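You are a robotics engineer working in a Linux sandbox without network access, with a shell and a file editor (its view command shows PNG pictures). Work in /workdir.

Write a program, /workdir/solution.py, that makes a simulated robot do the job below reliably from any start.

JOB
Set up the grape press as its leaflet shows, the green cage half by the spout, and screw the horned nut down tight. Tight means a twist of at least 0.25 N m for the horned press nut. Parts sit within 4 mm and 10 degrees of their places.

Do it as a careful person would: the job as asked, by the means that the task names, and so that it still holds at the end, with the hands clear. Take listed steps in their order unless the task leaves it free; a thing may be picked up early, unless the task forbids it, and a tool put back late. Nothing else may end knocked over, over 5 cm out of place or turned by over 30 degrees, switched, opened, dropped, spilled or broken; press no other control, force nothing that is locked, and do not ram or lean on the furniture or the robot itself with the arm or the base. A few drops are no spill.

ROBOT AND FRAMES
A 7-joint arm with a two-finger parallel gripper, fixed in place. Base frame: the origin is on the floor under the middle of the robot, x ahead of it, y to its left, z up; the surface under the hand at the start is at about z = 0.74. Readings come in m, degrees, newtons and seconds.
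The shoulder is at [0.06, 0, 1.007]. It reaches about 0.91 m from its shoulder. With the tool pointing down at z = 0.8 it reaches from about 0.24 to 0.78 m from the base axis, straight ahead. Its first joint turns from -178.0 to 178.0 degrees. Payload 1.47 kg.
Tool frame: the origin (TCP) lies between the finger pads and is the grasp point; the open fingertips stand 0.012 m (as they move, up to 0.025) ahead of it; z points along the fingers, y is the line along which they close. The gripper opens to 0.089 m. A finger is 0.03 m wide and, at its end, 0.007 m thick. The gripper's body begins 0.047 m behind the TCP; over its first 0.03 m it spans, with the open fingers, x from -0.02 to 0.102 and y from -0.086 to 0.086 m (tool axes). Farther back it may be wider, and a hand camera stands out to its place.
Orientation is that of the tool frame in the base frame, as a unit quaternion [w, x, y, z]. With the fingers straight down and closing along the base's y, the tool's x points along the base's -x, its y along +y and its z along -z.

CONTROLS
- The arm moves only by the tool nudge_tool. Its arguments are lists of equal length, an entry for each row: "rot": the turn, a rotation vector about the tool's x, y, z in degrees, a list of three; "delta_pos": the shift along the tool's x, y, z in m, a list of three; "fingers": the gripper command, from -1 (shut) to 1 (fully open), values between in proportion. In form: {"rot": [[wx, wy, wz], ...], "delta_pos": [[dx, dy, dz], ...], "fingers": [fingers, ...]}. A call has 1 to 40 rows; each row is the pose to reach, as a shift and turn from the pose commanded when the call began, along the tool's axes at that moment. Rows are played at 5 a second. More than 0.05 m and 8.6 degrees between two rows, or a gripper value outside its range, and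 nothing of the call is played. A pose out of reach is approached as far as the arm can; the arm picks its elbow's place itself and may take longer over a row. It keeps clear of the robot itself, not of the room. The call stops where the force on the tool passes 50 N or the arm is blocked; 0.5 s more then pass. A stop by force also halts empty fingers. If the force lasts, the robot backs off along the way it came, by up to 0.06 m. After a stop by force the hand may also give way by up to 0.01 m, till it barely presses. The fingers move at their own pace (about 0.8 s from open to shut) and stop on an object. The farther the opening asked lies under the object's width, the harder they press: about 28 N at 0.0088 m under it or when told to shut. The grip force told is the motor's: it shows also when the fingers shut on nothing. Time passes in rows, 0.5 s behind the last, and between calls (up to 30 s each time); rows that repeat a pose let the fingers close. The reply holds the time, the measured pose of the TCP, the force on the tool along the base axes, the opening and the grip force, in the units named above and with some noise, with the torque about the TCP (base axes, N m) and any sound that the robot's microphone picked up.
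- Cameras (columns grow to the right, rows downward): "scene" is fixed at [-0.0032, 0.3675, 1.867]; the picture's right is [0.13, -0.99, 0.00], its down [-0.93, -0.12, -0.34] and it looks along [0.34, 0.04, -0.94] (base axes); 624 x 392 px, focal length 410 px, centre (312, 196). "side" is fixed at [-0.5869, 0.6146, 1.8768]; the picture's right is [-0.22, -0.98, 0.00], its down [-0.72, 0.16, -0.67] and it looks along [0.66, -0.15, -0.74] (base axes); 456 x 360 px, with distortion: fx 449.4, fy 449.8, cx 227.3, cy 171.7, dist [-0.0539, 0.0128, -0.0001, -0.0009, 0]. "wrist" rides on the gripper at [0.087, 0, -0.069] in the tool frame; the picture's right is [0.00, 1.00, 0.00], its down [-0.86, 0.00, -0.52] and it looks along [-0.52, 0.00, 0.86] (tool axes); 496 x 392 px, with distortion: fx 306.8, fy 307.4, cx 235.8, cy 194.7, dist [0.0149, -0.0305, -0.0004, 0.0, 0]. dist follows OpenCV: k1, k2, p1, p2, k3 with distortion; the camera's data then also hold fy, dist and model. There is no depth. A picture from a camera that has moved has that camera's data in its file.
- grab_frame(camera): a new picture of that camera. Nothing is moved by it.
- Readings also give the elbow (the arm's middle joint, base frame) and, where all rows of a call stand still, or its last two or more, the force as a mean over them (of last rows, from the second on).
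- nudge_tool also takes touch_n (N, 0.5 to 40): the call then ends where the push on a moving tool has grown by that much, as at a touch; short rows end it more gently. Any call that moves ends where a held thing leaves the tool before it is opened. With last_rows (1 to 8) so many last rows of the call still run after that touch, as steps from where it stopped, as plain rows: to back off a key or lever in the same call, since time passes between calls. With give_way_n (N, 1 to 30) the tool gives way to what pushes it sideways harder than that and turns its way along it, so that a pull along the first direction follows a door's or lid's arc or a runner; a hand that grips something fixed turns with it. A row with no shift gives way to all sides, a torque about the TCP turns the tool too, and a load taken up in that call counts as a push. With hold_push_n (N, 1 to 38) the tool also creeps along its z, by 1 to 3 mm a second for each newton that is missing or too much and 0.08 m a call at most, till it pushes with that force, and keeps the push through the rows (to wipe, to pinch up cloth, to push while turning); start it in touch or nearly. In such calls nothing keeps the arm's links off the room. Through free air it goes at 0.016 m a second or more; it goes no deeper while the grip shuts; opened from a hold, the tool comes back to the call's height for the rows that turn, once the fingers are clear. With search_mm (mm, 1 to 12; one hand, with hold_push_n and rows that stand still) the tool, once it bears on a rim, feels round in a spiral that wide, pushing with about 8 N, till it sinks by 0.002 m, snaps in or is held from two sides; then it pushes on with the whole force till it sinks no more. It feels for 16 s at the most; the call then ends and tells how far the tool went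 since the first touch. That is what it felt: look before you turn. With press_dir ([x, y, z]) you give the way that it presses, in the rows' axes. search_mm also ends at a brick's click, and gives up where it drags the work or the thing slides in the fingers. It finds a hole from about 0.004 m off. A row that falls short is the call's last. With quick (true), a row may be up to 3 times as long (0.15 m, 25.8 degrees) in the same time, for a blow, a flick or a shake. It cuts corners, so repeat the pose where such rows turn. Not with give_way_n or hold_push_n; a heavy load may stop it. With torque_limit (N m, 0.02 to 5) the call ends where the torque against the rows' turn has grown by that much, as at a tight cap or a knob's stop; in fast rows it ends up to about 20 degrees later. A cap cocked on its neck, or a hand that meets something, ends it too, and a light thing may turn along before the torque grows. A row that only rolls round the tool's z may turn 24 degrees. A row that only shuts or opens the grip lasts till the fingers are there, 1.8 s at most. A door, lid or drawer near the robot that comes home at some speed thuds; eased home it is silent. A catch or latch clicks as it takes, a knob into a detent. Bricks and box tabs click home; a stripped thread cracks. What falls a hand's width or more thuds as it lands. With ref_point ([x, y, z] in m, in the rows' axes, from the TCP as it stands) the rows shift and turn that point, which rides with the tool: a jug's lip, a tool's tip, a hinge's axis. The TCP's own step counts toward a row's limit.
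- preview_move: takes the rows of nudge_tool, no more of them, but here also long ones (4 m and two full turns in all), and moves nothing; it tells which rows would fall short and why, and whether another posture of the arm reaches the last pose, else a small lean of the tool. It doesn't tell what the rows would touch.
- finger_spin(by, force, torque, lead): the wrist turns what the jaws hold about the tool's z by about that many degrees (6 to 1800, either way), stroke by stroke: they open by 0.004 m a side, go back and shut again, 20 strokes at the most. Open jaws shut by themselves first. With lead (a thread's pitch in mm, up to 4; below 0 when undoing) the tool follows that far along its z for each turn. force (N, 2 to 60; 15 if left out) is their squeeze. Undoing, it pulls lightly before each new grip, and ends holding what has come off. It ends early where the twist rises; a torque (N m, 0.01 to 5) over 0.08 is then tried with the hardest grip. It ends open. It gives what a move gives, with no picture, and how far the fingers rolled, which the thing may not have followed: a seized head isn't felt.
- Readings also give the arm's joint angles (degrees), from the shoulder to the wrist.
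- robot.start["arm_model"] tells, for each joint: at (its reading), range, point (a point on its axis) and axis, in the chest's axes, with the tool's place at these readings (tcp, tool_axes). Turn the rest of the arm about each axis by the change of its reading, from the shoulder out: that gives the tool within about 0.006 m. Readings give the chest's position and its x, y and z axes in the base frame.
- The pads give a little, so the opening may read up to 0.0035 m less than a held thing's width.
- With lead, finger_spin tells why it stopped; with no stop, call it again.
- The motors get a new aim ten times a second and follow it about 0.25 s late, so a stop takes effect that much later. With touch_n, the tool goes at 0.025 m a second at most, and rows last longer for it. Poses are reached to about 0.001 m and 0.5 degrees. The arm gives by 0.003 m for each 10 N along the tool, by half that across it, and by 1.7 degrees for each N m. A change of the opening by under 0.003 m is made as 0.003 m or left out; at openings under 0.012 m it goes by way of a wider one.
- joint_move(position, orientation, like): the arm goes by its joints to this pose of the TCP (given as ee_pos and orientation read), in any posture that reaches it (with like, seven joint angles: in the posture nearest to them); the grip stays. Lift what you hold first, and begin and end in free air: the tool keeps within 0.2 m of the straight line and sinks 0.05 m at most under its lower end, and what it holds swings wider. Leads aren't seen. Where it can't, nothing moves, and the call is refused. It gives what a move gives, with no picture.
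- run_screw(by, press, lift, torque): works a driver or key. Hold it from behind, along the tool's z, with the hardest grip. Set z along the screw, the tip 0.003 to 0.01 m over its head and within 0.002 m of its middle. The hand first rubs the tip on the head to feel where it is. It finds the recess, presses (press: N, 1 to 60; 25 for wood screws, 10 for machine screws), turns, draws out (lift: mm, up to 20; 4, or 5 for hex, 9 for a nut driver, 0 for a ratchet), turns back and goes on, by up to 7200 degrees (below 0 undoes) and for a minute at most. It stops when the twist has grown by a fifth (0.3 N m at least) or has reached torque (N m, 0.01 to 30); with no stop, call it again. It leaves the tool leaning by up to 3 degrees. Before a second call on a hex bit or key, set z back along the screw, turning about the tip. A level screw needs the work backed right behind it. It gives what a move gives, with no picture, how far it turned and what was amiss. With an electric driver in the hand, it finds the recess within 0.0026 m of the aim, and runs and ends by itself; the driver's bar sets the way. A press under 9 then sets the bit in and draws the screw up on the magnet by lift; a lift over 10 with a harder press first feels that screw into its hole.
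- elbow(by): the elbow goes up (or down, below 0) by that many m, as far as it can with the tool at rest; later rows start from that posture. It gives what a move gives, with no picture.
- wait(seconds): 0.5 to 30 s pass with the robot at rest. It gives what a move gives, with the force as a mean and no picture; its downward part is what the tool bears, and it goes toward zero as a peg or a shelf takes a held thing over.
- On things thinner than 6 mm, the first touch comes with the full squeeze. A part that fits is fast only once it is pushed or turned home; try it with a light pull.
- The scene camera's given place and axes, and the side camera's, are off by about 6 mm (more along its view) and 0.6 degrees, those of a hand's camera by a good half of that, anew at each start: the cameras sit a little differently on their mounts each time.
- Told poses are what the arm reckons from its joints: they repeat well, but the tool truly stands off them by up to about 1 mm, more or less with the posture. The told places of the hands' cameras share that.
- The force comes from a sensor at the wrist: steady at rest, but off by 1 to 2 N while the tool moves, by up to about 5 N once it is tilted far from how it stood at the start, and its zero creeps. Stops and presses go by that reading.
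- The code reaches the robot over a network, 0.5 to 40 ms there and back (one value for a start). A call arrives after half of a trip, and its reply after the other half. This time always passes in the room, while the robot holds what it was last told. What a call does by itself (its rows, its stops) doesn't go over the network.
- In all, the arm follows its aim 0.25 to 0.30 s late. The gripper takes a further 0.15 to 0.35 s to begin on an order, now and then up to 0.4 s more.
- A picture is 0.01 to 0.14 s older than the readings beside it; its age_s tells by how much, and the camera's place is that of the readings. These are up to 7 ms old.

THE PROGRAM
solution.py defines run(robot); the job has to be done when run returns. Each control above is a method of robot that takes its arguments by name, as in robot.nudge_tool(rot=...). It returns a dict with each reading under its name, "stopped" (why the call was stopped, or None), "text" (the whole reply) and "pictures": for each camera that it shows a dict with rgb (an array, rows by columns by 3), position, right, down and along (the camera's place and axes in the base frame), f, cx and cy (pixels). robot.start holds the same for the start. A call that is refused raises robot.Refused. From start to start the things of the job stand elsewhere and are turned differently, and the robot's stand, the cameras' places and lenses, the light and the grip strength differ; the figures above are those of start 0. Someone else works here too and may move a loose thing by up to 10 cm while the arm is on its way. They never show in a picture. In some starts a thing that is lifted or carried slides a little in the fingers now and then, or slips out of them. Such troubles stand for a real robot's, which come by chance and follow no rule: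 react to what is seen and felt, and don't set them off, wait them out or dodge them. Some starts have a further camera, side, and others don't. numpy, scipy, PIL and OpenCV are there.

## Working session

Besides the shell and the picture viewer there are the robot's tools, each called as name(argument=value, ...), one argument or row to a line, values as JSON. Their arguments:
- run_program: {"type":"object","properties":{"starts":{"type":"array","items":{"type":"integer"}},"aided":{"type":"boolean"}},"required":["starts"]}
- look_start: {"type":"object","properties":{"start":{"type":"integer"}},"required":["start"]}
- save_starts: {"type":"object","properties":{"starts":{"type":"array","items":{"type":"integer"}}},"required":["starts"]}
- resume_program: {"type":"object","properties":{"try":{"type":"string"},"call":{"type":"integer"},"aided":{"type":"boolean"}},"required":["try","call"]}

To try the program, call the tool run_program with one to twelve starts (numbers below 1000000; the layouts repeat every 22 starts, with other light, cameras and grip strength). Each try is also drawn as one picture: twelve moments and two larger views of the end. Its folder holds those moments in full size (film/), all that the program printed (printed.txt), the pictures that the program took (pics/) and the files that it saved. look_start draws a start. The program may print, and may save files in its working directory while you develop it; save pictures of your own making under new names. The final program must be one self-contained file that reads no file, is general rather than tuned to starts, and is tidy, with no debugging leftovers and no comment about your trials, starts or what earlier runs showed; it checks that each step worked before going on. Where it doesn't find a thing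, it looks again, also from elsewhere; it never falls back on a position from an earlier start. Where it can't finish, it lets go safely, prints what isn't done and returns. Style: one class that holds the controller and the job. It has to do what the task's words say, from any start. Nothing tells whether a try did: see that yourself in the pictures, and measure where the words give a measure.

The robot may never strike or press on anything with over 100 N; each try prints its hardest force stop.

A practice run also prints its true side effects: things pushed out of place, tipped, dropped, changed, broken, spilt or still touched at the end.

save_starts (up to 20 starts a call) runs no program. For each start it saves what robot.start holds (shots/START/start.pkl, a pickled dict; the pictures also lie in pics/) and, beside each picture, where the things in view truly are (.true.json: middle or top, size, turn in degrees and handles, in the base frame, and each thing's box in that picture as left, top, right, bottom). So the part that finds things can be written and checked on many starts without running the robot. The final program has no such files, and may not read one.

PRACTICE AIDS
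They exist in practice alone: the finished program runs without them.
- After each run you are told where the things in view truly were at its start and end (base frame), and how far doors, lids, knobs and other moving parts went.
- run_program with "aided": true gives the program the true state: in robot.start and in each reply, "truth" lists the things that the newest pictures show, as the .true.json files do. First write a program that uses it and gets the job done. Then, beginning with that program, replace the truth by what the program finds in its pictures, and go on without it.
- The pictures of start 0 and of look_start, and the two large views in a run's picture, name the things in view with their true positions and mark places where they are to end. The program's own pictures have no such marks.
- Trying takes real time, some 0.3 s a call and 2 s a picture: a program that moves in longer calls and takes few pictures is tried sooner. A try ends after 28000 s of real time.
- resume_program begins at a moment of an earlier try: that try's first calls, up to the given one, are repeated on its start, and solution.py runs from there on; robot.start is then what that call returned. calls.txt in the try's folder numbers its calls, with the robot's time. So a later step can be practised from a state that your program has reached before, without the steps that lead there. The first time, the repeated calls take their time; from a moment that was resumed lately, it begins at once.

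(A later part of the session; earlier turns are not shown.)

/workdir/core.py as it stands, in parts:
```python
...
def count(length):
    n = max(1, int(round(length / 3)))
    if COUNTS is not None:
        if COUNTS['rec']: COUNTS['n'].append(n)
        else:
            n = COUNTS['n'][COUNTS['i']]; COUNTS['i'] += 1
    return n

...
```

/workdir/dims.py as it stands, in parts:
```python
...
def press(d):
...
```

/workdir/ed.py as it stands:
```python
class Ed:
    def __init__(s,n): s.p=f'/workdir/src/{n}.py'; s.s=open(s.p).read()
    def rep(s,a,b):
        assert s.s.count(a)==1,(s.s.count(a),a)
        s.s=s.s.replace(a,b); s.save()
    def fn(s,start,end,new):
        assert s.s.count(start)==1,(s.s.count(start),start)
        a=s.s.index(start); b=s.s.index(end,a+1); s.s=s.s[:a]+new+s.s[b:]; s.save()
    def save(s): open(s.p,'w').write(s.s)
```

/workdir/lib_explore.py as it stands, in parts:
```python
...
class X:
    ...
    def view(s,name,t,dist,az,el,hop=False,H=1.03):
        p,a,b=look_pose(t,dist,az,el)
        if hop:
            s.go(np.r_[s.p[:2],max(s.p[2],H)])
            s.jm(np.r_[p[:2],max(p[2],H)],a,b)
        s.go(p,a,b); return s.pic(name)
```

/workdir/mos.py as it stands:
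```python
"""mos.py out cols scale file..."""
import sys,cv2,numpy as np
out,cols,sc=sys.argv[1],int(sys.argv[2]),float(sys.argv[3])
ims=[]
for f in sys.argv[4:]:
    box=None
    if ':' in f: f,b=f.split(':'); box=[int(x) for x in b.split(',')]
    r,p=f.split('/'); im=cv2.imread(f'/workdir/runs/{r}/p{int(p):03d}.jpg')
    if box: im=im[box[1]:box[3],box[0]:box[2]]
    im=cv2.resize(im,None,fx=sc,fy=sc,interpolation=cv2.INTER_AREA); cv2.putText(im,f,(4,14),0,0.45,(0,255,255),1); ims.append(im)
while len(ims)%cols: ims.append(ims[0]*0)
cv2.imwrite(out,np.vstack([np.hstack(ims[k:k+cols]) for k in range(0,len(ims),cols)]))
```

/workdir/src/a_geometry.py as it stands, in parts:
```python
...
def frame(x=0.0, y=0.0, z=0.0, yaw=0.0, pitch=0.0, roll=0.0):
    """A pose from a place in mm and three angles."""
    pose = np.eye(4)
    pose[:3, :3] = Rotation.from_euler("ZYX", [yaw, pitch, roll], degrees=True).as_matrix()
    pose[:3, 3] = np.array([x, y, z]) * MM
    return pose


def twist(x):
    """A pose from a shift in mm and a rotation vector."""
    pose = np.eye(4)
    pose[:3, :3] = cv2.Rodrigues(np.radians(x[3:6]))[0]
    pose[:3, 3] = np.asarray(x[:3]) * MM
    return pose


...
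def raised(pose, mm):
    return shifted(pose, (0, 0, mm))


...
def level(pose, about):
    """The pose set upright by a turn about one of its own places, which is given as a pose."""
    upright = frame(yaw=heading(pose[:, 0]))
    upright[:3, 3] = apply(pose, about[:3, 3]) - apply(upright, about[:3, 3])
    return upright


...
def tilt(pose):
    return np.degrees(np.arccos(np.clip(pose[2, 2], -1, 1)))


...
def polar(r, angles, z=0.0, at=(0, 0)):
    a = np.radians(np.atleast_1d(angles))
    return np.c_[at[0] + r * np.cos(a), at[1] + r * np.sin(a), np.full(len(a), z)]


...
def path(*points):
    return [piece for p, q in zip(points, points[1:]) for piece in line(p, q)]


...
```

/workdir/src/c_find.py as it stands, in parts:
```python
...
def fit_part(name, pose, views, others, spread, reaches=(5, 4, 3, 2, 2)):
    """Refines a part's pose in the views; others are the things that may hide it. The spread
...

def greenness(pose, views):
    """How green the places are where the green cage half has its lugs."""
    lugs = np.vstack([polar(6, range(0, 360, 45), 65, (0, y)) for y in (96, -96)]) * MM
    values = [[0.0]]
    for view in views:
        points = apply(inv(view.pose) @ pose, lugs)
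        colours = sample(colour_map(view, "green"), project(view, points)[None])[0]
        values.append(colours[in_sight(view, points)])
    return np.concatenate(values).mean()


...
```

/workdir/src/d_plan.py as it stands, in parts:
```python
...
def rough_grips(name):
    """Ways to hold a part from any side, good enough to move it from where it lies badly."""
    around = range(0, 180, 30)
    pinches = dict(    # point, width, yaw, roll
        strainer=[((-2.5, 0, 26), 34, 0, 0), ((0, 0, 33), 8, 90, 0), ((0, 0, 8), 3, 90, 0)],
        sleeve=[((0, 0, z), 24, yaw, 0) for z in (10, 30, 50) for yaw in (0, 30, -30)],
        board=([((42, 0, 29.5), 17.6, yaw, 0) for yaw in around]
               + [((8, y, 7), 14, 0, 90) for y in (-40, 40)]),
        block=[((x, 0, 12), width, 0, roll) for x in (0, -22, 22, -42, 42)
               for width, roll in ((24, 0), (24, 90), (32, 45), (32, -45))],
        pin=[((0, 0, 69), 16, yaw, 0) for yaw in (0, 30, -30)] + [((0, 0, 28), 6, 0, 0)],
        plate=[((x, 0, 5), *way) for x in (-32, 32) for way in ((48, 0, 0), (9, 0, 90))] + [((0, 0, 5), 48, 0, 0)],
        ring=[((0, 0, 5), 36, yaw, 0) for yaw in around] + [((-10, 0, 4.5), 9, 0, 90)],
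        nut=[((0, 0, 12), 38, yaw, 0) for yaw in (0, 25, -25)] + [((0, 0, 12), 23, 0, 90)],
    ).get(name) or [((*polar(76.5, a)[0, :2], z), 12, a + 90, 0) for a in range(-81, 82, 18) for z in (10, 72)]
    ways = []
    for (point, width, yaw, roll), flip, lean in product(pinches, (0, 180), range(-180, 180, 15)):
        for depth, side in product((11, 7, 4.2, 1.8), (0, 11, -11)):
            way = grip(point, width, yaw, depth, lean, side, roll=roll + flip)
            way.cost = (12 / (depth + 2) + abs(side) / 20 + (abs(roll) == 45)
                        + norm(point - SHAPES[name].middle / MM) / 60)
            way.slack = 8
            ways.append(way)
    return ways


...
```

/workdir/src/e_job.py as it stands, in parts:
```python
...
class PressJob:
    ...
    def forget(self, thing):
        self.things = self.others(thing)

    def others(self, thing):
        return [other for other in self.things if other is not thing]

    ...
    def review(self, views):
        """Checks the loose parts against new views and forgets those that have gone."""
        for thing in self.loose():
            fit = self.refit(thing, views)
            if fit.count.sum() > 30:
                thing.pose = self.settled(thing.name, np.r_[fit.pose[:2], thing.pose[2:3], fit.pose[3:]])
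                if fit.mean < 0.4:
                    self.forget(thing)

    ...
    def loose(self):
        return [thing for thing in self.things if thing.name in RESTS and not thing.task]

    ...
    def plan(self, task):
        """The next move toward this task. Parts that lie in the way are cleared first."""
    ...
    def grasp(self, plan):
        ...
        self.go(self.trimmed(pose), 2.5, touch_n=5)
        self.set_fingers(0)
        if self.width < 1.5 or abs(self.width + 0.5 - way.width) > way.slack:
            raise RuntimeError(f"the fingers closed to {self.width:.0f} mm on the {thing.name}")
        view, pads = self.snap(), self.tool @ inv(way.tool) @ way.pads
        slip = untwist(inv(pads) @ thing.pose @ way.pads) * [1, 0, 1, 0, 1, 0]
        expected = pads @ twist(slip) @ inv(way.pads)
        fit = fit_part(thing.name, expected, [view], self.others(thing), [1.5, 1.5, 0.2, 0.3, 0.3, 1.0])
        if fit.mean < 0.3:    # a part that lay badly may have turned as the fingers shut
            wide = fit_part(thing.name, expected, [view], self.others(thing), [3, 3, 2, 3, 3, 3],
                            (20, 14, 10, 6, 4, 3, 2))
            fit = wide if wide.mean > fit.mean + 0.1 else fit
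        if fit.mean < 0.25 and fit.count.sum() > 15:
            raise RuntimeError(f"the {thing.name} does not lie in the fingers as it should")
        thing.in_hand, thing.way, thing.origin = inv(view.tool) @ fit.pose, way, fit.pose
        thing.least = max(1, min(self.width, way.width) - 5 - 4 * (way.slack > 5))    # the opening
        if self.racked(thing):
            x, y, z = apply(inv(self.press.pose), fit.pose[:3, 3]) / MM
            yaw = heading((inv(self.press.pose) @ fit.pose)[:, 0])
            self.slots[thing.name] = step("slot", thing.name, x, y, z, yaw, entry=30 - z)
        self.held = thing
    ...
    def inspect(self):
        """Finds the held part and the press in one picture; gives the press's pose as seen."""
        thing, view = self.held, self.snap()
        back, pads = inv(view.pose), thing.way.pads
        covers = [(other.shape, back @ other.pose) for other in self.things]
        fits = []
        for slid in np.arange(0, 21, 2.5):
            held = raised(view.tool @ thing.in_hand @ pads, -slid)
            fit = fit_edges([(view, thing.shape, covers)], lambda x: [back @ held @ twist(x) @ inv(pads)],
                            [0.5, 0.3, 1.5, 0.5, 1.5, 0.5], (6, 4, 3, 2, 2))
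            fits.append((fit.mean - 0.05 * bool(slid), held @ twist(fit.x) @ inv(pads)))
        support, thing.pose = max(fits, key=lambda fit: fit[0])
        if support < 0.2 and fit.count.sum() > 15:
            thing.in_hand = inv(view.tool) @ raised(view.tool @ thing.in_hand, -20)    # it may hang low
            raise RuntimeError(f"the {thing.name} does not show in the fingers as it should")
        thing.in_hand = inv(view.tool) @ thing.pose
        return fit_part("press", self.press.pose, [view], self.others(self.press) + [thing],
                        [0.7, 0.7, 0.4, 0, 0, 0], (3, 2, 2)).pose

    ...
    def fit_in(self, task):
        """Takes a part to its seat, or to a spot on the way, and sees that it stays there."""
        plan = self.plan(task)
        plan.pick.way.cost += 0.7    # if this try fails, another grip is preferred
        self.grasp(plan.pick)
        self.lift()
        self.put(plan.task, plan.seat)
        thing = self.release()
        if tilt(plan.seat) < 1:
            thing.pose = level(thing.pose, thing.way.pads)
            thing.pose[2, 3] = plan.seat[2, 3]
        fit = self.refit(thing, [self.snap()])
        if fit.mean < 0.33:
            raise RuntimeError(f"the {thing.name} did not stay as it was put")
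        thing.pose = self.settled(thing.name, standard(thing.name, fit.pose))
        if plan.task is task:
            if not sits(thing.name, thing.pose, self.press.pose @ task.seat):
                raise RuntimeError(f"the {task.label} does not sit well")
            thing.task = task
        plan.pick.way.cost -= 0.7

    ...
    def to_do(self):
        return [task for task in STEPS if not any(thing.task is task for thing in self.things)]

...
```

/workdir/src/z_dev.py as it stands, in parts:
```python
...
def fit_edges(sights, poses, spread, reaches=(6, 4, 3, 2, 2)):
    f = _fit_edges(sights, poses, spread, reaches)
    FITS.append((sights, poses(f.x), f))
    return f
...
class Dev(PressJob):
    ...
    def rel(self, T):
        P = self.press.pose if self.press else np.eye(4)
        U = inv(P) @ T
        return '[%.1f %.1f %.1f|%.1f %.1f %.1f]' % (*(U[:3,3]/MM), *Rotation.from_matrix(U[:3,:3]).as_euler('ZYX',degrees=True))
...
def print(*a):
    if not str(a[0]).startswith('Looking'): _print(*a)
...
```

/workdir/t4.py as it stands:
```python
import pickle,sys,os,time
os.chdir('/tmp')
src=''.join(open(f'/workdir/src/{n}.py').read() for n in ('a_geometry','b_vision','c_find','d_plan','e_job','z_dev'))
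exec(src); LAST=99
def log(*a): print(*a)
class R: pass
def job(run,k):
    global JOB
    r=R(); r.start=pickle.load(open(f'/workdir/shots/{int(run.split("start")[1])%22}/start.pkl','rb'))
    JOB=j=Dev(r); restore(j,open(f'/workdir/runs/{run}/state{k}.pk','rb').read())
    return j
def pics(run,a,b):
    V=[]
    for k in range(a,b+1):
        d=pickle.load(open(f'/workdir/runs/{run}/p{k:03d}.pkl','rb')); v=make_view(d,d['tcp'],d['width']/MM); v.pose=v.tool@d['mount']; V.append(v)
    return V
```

resume_program(
  try="035_start36",
  call=353,
)

```text
start 36: the program ran to its end; ended at 1725 s after 439 calls; force stops 0; side effects: none; picture: runs/037_start36/film.png
truly, at the start (base frame, m): black-banded cage half middle [0.324, 0.65, 0.781], turned -26.0 degrees; green-banded cage half middle [0.144, 0.569, 0.781], turned -44.0 degrees; half-moon board middle [0.536, 0.42, 0.756], turned -31.0 degrees; half-moon board middle [0.728, 0.208, 0.756], turned -39.0 degrees; press block middle [0.42, 0.298, 0.752], turned 55.0 degrees; press block middle [0.49, 0.259, 0.752], turned 36.0 degrees; press block middle [0.522, 0.204, 0.752], turned 52.0 degrees; press block middle [0.555, 0.165, 0.752], turned 52.0 degrees; press block middle [0.617, 0.292, 0.752], turned 36.0 degrees; press block middle [0.631, 0.1, 0.752], turned 32.0 degrees; spindle sleeve middle [0.316, 0.205, 0.77], turned -13.0 degrees; red pressure plate middle [0.091, 0.451, 0.75], turned -44.0 degrees; brass thrust ring middle [0.223, 0.421, 0.744], turned -15.0 degrees; cage pin middle [0.428, 0.144, 0.779], turned -45.0 degrees; cage pin middle [0.459, 0.114, 0.779], turned -45.0 degrees; brass spout strainer middle [0.495, 0.078, 0.775], turned 45.0 degrees
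truly, at the end (base frame, m): black-banded cage half middle [0.4, 0.471, 0.817], turned 135.0 degrees; green-banded cage half middle [0.35, 0.419, 0.817], turned -45.0 degrees; half-moon board middle [0.399, 0.47, 0.793], turned -46.0 degrees; half-moon board middle [0.351, 0.42, 0.793], turned 135.0 degrees; press block middle [0.396, 0.426, 0.802], turned -139.0 degrees; press block middle [0.394, 0.466, 0.826], turned 135.0 degrees; press block middle [0.353, 0.465, 0.802], turned -139.0 degrees; press block middle [0.357, 0.466, 0.85], turned 45.0 degrees; press block middle [0.357, 0.425, 0.826], turned 135.0 degrees; press block middle [0.395, 0.428, 0.85], turned 45.0 degrees; spindle sleeve middle [0.376, 0.446, 0.806], turned 17.0 degrees; red pressure plate middle [0.091, 0.451, 0.75], turned -44.0 degrees; brass thrust ring middle [0.223, 0.421, 0.744], turned -15.0 degrees; cage pin middle [0.428, 0.144, 0.779], turned -45.0 degrees; cage pin middle [0.459, 0.114, 0.779], turned -45.0 degrees; brass spout strainer middle [0.29, 0.362, 0.795], turned -45.0 degrees
```

```bash
cd /workdir && python3 sm.py 037; grep "hunt \(green\|black\)\|took [0-9][0-9]" runs/037_start36/log.txt | cut -c1-200 | head -50
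```

```text
037_start36 last step 11 
  s10 @353 DROP black [-119 -191 21|55]; now black[-115 -188 0|57] todo 7; @385 DROP black [-120 -181 21|1]; now black[-118 -176 0|-3] todo 7; @416 DROP black [-112 -141 72|92]; now black[-113 -153 0|108] todo 7; 
  s11 @477 DROP green [60 -241 21|1]; now green[67 -232 0|-2] todo 6; @509 DROP green [89 -137 72|-1]; now green[82 -119 0|-9] todo 6; @540 DROP green [58 -9 96|-7]; now green[192 -11 81|-131 89 -159] todo 6; staged:green slide4/1 staged:green @603 p115 grasp: fingers closed to 0 mm on green now green[41 168 81|129 84 90] todo 6; staged:green @630 p122 inspect: green does not show in fingers as it should now green[59 175 81|132 84 89] todo 6; staged:green @700 DROP green [96 24 56|22]; now green[193 28 81|-33 84 -90] todo 6; staged:green
  hunt black 0.98 (0.73; next 0.50) at [-115.7 -188.1 -0.2|57.7 -0.2 0.2] pics 74 centre [ -98. -161.]
  (recover took 32.2s cpu)
  hunt black 0.98 (0.70; next 0.50) at [-118.8 -176.3 0.3|-3.7 -0.1 0.1] pics 80 centre [ -83. -181.]
  (check_seated took 19.6s cpu)
  (recover took 49.2s cpu)
  hunt black 0.96 (0.72; next 0.53) at [-113.5 -153.2 -0.2|108.6 -0.1 0.0] pics 86 centre [-115. -104.]
  (check_seated took 11.3s cpu)
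  (recover took 42.4s cpu)
  hunt green 0.98 (0.74; next 0.41) at [67.4 -232.1 -0.3|-2.0 -0.1 0.0] pics 97 centre [  98. -241.]
  (recover took 26.5s cpu)
  hunt green 0.98 (0.75; next 0.60) at [81.1 -117.7 4.7|-9.4 2.8 1.4] pics 103 centre [ 127. -138.]
  (recover took 30.3s cpu)
  hunt green 0.99 (0.78; next 0.24) at [192.7 -11.4 81.6|-131.4 89.7 -159.3] pics 109 centre [ 96. -14.]
  (check_seated took 12.9s cpu)
  (recover took 45.5s cpu)
  (plan took 129.3s cpu)
  (plan took 29.5s cpu)
  hunt green 1.03 (0.76; next 0.15) at [41.8 168.4 81.2|129.4 84.5 90.3] pics 119 centre [ 61. 209.]
  (recover took 26.5s cpu)
  (plan took 28.5s cpu)
  hunt green 1.02 (0.75; next 0.16) at [59.4 175.9 81.0|132.3 84.4 89.9] pics 127 centre [ 84. 195.]
  (recover took 28.8s cpu)
  (plan took 28.4s cpu)
  hunt green 0.98 (0.77; next 0.41) at [193.2 28.1 81.0|-33.8 84.4 -90.0] pics 138 centre [131.  38.]
  (recover took 36.1s cpu)
  (plan took 28.1s cpu)
```

```bash
cd /workdir && awk '/after call 574$/||/step 11 after call 5[6-9].$/{p=1} /after call 700$/{p=0} p' runs/037_start36/log.txt | grep -v "refit \(plate\|nut\|pin\|ring\|strainer\|sleeve\|board\|block\|black\)\|^> \|took\|to do\|hunt" | cut -c1-200 | head -70; python3 mos.py v/a.png 4 0.5 037_start36/110 037_start36/111 037_start36/113 037_start36/114 037_start36/115 037_start36/120 037_start36/121 037_start36/122
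```

```text
=== step 11 after call 572
  plan green [192.7 -11.4 81.6|-131.4 89.7 -159.3] lean 9 app None pads [ 11.97 -75.56  10.  ] [-171.  -90.] tcp 10.0 open 26 cost -1.0 seat [24.5 188.7 82.4|-51.0 81.0 -90.0]
  pic 110
  refit green 0.66 n424 [-0.28  0.13 -0.04  0.    0.   -0.11] -> [192.8 -11.7 81.5|-131.5 89.7 -159.3]
  581 nudge4 t1231.0 [237.6 -75.8 84.4|27.9 0.4 -170.9] F[0.5, -1.1, 1.4] w15.1 
  pic 111
  grasp green 0.31 n317 [ 0.74 -0.21 -0.09  0.1  -0.09 -0.17]
  way 72 192,-10,104 185,105,110 221,144,108 231,113,103 184,84,103 121,110,103 85,131,103 24,188,103
  pic 112
  fits [ 0.34 ] press 0.79 n295 [-0.57 -0.39  0.14  0.    0.    0.  ] inhand [-0.7 -1.1  3.5 -0.2  1.  -0.4] -> held [23.4 187.9 100.8|-44.3 80.7 -83.9]
  595 nudge12 t1268.3 [83.0 134.4 100.4|38.8 1.1 -179.8] F[0.1, -0.7, -1.5] w15.1 touch_n=3 STOP stopped in row 10: the force on the tool changed by as much 
  pic 113
  fits [ 0.42 ] press 0.75 n279 [-0.69 -0.38  0.14  0.    0.    0.  ] inhand [-0.9 -1.2  3.9 -0.3  1.1 -0.2] -> held [25.4 187.8 82.3|-50.2 80.9 -89.2]
  pic 114
  refit green 0.36 n401 [-1.67 -0.14 -0.02  0.    0.    1.94] -> [26.6 186.7 82.4|-48.6 81.0 -89.6]
=== step 11 after call 603
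  plan green [26.6 186.7 82.4|-48.6 81.0 -89.6] lean 45 app None pads [ 11.97 -75.56  72.  ] [-171.   45.] tcp 89.7 open 26 cost -1.0 seat [60.0 172.8 0.0|90.0 0.0 0.0]
  pic 115
  refit green 0.39 n467 [ 0.16 -0.77  0.1   0.    0.   -2.05] -> [27.1 187.4 82.5|-50.7 81.0 -89.6]
  613 nudge4 t1330.2 [144.3 183.8 85.3|-141.0 -45.0 -179.8] F[-0.8, 1.4, -0.8] w0.0 
! grasp: the fingers closed to 0 mm on the green
! fit_in: the fingers closed to 0 mm on the green
=== step r after call 613
  pic 116
  pic 117
  pic 118
  pic 119
# now green[41.8 168.4 81.2|129.4 84.5 90.3] todo 6
=== step 11 after call 630
  plan green [41.8 168.4 81.2|129.4 84.5 90.3] lean 45 app None pads [11.97 75.56 72.  ] [171.  45.] tcp 89.7 open 26 cost -1.0 seat [41.4 177.8 0.0|60.0 0.0 0.0]
  pic 120
  refit green 0.76 n423 [-0.3  -0.84  0.01  0.    0.   -0.02] -> [42.6 168.8 81.2|129.4 84.5 90.3]
  639 nudge4 t1404.5 [63.7 284.4 78.6|-144.9 -45.0 -174.7] F[-1.4, 2.7, 0.4] w15.1 
  pic 121
  grasp green 0.70 n282 [-11.89  -6.79   0.58   0.81   4.93   8.86]
  643 nudge3 t1407.7 [64.8 285.0 92.9|-144.2 -44.8 -175.3] F[-1.5, 0.8, -3.1] w14.9 
  way 37 56,165,103 52,162,102 49,158,100 47,155,95 47,153,86 47,155,71 47,163,52 41,177,24
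  pic 122
! inspect: the green does not show in the fingers as it should
! put: the green does not show in the fingers as it should
! fit_in: the green does not show in the fingers as it should
=== step r after call 646
  way 34 41,177,25 49,164,46 53,154,68 55,150,85 55,151,95 56,155,100 56,160,102 55,165,104
  649 nudge40 t1437.2 [59.0 298.1 102.3|-137.9 -42.2 -172.5] F[-0.9, 1.4, -3.1] w14.4 
  pic 123
! inspect: the green does not show in the fingers as it should
! put: the green does not show in the fingers as it should
  653 nudge34 t1441.5 [78.1 298.8 87.0|-145.3 -45.0 -174.0] F[-1.2, 1.6, -1.5] w14.4 touch_n=4 STOP stopped in row 7: the force on the tool changed by as much a
  pic 124
  pic 125
  pic 126
  pic 127
# now green[59.4 175.9 81.0|132.3 84.4 89.9] todo 6
=== step 11 after call 672
  plan green [59.4 175.9 81.0|132.3 84.4 89.9] lean 45 app None pads [11.97 75.56 72.  ] [171.  45.] tcp 92.5 open 26 cost -1.0 seat [41.4 177.8 0.0|60.0 0.0 0.0]
  pic 128
  refit green 0.75 n437 [-0.42 -1.    0.14  0.    0.   -0.11] -> [60.4 176.3 81.2|132.2 84.4 89.9]
  681 nudge4 t1517.5 [76.6 294.5 82.5|-141.3 -44.9 -174.8] F[-0.7, 2.6, 1.1] w15.6 
  pic 129
  grasp green 0.43 n303 [-0.5  -0.66 -0.01  0.18 -0.01  1.5 ]
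  way 35 61,176,103 58,172,102 54,167,100 51,162,95 49,158,85 48,159,69 46,165,49 41,177,24
  pic 130
  fits [ 0.33 ] press 0.00 n0 [0. 0. 0. 0. 0. 0.] inhand [-0.8  1.6  1.8  0.2  0.4 -0.5] -> held [40.5 179.2 23.5|60.3 0.1 1.1]
  692 nudge13 t1536.2 [-21.3 219.6 93.6|-129.2 45.6 179.7] F[-0.5, -0.6, 1.3] w15.1 touch_n=3 STOP stopped in row 11: the force on the tool changed by as much 
  pic 131
  fits [ 0.31 ] press 0.00 n0 [0. 0. 0. 0. 0. 0.] inhand [-0.8  1.5  1.7  0.1  0.2 -0.6] -> held [42.1 178.2 1.0|60.3 -0.2 -0.4]
  pic 132
  refit green 0.70 n246 [-3.14 -1.71  0.13  0.    0.    3.01] -> [45.0 177.2 0.1|63.3 0.0 0.0]
```

View /workdir/v/a.png

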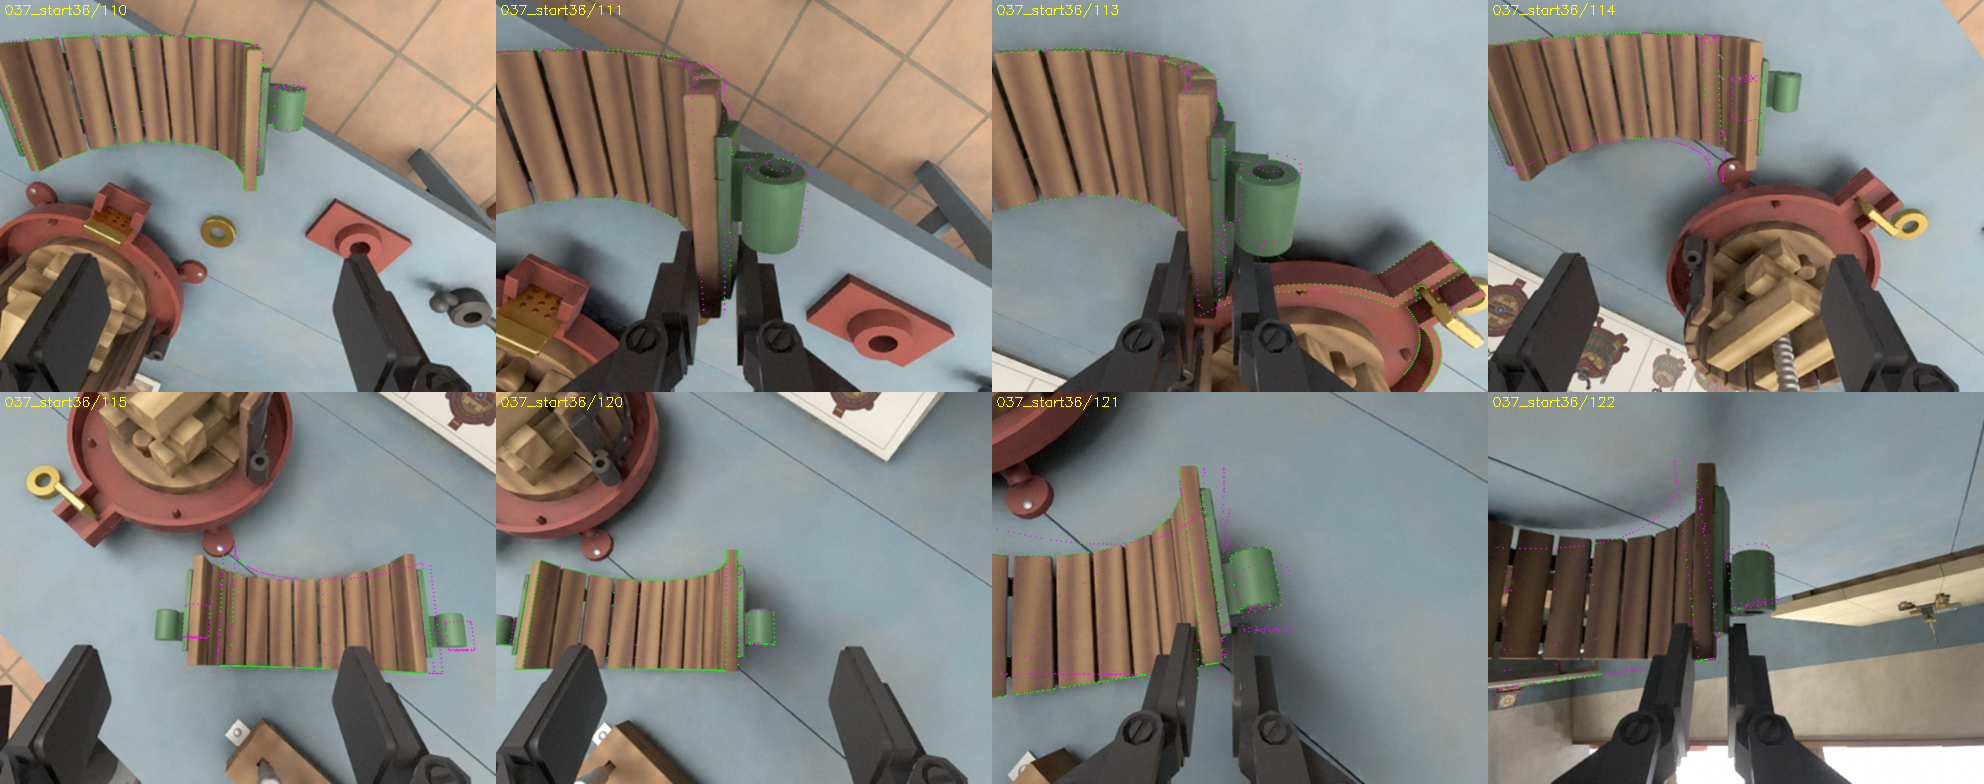

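```bash
cd /workdir && cat > /tmp/e5.py <<'E'
import sys; sys.path.insert(0,'/workdir')
from ed import Ed
d=Ed('d_plan')
d.rep('''[((*polar(76.5, a)[0, :2], z), 12, a + 90, 0) for a in range(-81, 82, 18) for z in (10, 72)]''','''[((*polar(78, a)[0, :2], z), 13, a + 90, 0) for a in range(-81, 82, 18) for z in (20, 62)]''')
c=Ed('c_find')
c.rep('''def greenness(''','''def fit_held(name, pose, view, others, fit):
    """A better fit than the one given, if that is poor and the part has turned in the fingers."""
    if fit.mean > 0.3:
        return fit
    wide = fit_part(name, pose, [view], others, [3] * 6, (20, 14, 10, 6, 4, 3, 2))
    return wide if wide.mean > fit.mean + 0.15 else fit


def greenness(''')
e=Ed('e_job')
e.fn('''        if fit.mean < 0.3:    # a part that lay badly''','''        if fit.mean < 0.25 and''','''        fit = fit_held(thing.name, expected, view, self.others(thing), fit)
''')
e.fn('''        fits = []
        for slid in''','''            thing.in_hand = inv(view.tool) @ raised(''','''        expected, fits = view.tool @ thing.in_hand, []
        for slid in np.arange(0, 21, 2.5):
            held = raised(expected @ pads, -slid)
            fit = fit_edges([(view, thing.shape, covers)], lambda x: [back @ held @ twist(x) @ inv(pads)],
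                            [0.5, 0.3, 1.5, 0.5, 1.5, 0.5], (6, 4, 3, 2, 2))
            fit.pose, fit.mean = held @ twist(fit.x) @ inv(pads), fit.mean - 0.05 * bool(slid)
            fits.append(fit)
        fit = fit_held(thing.name, expected, view, self.things, max(fits, key=lambda fit: fit.mean))
        thing.pose = fit.pose
        if fit.mean < 0.2 and fit.count.sum() > 15:
''')
e.rep('''thing.in_hand = inv(view.tool) @ raised(view.tool @ thing.in_hand, -20)''','''thing.in_hand = inv(view.tool) @ raised(expected, -20)''')
e.rep('''                if fit.mean < 0.4:
                    self.forget(thing)''','''                if fit.mean < (0.4 if tilt(thing.pose) < 8 else 0.55):
                    self.forget(thing)''')
e.rep('''        if fit.mean < 0.33:
''','''        if fit.mean < (0.33 if tilt(plan.seat) < 1 else 0.48):
''')
E
python3 /tmp/e5.py; cat pb.py; ls runs/033_start19/statec9[7-9]* runs/033_start19/statec10* runs/033_start17/statec7*
```

```text
exec(open('/workdir/t4.py').read())
B=[('032_start12','c644','black',(-98,-117,81,89,81,-88)),('032_start13','c290','block',None),('032_start14','c335','board',(-85,52,58,136,60,-13)),('032_start15','c337','board',(-83,56,55,147,55,0)),('032_start15','c527','green',(9.8,-13.8,42,-4.7,.5,-4.1))]
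import glob
for i,(run,k,name,p) in enumerate(B):
    if sys.argv[1:] and str(i) not in sys.argv[1:]: continue
    if name=='block': k='c%d'%min(int(f.split('statec')[1][:-3]) for f in glob.glob(f'/workdir/runs/{run}/statec*') if int(f.split('statec')[1][:-3])>285)
    j=job(run,k); t=max((t for t in j.loose() if t.name==name),key=lambda t:tilt(t.pose))
    if p: t.pose=j.press.pose@frame(*p)
    task=next(s for s in PressJob.to_do(j) if s.name==name)
    picks=[q for q in (j.pick_plan(t,w,j.others(t)) for w in j.grips(name)+j.rough_grips(name)) if q]
    print(i,k,name,j.rel(t.pose),'strays',[s.name for s in j.strays()],'picks',len(picks))
    try: j.plan(task)
    except RuntimeError: pass
runs/033_start17/statec717.pk
runs/033_start17/statec72.pk
runs/033_start17/statec732.pk
runs/033_start17/statec791.pk
runs/033_start19/statec1010.pk
runs/033_start19/statec1039.pk
runs/033_start19/statec106.pk
runs/033_start19/statec1069.pk
runs/033_start19/statec1098.pk
runs/033_start19/statec979.pk
runs/033_start19/statec98.pk
runs/033_start19/statec993.pk
```

```bash
cd /workdir && cat > t19.py <<'E'
exec(open('/workdir/t4.py').read())
def chain(run,k,name,p=None,n=4):
    j=job(run,k); t=max((t for t in j.loose() if t.name==name),key=lambda t:tilt(t.pose))
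    if p: t.pose=j.press.pose@frame(*p)
    task=next(s for s in PressJob.to_do(j) if s.name==name)
    print(run,k,name,j.rel(t.pose))
    for _ in range(n):
        try: plan=j.plan(task)
        except RuntimeError: return
        if plan.task is task: return
        th=plan.pick.thing; th.pose=plan.seat
        if 0<tilt(th.pose)<80:
            th.pose=level(th.pose,np.eye(4)); th.pose[2,3]=j.table
if sys.argv[1]=='a': chain('033_start19','c1010','plate'); chain('035_start36','14','plate',(150,-200,20,30,180,0)); chain('035_start36','16','nut',(150,-200,39,30,0,180))
else: chain('033_start17','c791','green',(321,-77,82,161,0,180)); chain('035_start36','11','green',(120,-220,82,11,0,180))
E
(python3 t19.py a > /tmp/o1.txt 2>&1 &); python3 t19.py b 2>&1 | cut -c1-220; sleep 20; cut -c1-220 /tmp/o1.txt
```

```text
Still running in the background as job /tmp/bash_jobs.1000/91169dbc7ab7 (pid 8074).
```

```bash
cat /tmp/bash_jobs.1000/91169dbc7ab7/stdout; cut -c1-220 /tmp/o1.txt; ps aux | grep t19 | head
```

```text
033_start19 c1010 plate [-15.6 -224.9 20.0|-74.0 0.0 180.0]
> plan pressure plate
  plan plate [-15.6 -224.9 20.0|-74.0 0.0 180.0] lean 0 app None pads [0. 0. 5.] [180.   0.] tcp -7.0 open 62 cost -1.0 seat [120.0 -210.0 20.0|150.9 0.0 180.0]
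  (plan took 24.3s cpu)
> plan pressure plate
  plan plate [120.0 -210.0 20.0|150.9 0.0 180.0] lean 0 app None pads [0. 0. 5.] [0. 0.] tcp -7.0 open 62 cost -1.0 seat [120.0 -210.0 20.0|15.9 0.0 180.0]
  (plan took 27.9s cpu)
> plan pressure plate
  plan plate [120.0 -210.0 20.0|15.9 0.0 180.0] lean 0 app None pads [0. 0. 5.] [180.   0.] tcp -7.0 open 62 cost -1.0 seat [120.0 -210.0 20.0|-89.2 0.0 180.0]
  (plan took 19.3s cpu)
> plan pressure plate
  plan plate [120.0 -210.0 20.0|-89.2 0.0 180.0] lean 0 app None pads [0. 0. 5.] [180.   0.] tcp -7.0 open 62 cost -1.0 seat [120.0 -210.0 20.0|135.7 0.0 180.0]
  (plan took 21.8s cpu)
035_start36 14 plate [150.0 -200.0 20.0|-150.0 0.0 -180.0]
> plan pressure plate
  plan plate [150.0 -200.0 20.0|-150.0 0.0 -180.0] lean 0 app None pads [0. 0. 5.] [0. 0.] tcp -7.0 open 62 cost -1.0 seat [150.0 -210.0 20.0|75.0 0.0 -180.0]
  (plan took 11.3s cpu)
> plan pressure plate
  plan plate [150.0 -210.0 20.0|75.0 0.0 -180.0] lean 0 app None pads [0. 0. 5.] [180.   0.] tcp -7.0 open 62 cost -1.0 seat [150.0 -210.0 20.0|-59.9 0.0 180.0]
  (plan took 26.4s cpu)
> plan pressure plate
  plan plate [150.0 -210.0 20.0|-59.9 0.0 180.0] lean 0 app None pads [0. 0. 5.] [180.   0.] tcp -7.0 open 62 cost -1.0 seat [150.0 -210.0 20.0|165.1 0.0 -180.0]
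  (plan took 25.3s cpu)
> plan pressure plate
  plan plate [150.0 -210.0 20.0|165.1 0.0 -180.0] lean 0 app None pads [0. 0. 5.] [180.   0.] tcp -7.0 open 62 cost -1.0 seat [150.0 -210.0 20.0|30.2 0.0 180.0]
  (plan took 25.7s cpu)
035_start36 16 nut [150.0 -200.0 39.0|30.0 0.0 180.0]
> plan horned nut
  plan nut [150.0 -200.0 39.0|30.0 0.0 180.0] lean 0 app None pads [ 0.  0. 12.] [180.   0.] tcp -1.2 open 52 cost -1.0 seat [150.0 -210.0 39.2|-105.0 0.0 180.0]
  (plan took 20.6s cpu)
> plan horned nut
  plan nut [150.0 -210.0 39.2|-105.0 0.0 180.0] lean 0 app None pads [ 0.  0. 12.] [180.   0.] tcp -1.2 open 52 cost -1.0 seat [150.0 -210.0 39.2|120.1 0.0 180.0]
  (plan took 25.2s cpu)
> plan horned nut
  plan nut [150.0 -210.0 39.2|120.1 0.0 180.0] lean 0 app None pads [ 0.  0. 12.] [180.   0.] tcp -1.2 open 52 cost -1.0 seat [150.0 -210.0 39.2|-14.9 0.0 180.0]
  (plan took 27.8s cpu)
> plan horned nut
  plan nut [150.0 -210.0 39.2|-14.9 0.0 180.0] lean 0 app None pads [ 0.  0. 12.] [180.   0.] tcp -1.2 open 52 cost -1.0 seat [150.0 -210.0 39.2|-119.8 0.0 -180.0]
  (plan took 29.5s cpu)
agent     8210  0.0  0.0   4320  2640 ?        S    01:43   0:00 grep t19
```

```bash
kill -- -$(cat /tmp/bash_jobs.1000/91169dbc7ab7/pid) 2>/dev/null; ps aux | grep -i python | head; cd /workdir; ls; wc -l src/*.py
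```

```text
agent     8079 99.6  0.0      0     0 ?        Zl   01:33  10:22 [python3.13] <defunct>
agent     8231  0.0  0.0   4320  2724 ?        S    01:43   0:00 grep -i python
D7.npy
ba.py
build.py
core.py
delta7.npy
dims.py
dims2.py
dims3.py
dims4.py
ed.py
exp.py
explore_hand.py
geo.py
hand.py
hb.py
leaf.py
lg.sh
lib_explore.py
m7.py
mos.py
off.py
pb.py
pics
runs
sheet.py
shots
sm.py
solution.py
src
src_bak1
src_bak2
src_bak3
src_bak4
st.py
start0
t1.py
t10.py
t11.py
t12.py
t13.py
t14.py
t15.py
t16.py
t17.py
t18.py
t19.py
t2.py
t3.py
t4.py
t5.py
t6.py
t7.py
t8.py
t9.py
v
x1.py
x2.py
x3.py
x4.py
x5.py
   405 src/a_geometry.py
   133 src/b_vision.py
   303 src/c_find.py
   135 src/d_plan.py
   870 src/e_job.py
    89 src/t_survey.py
   204 src/z_dev.py
  2139 total
```

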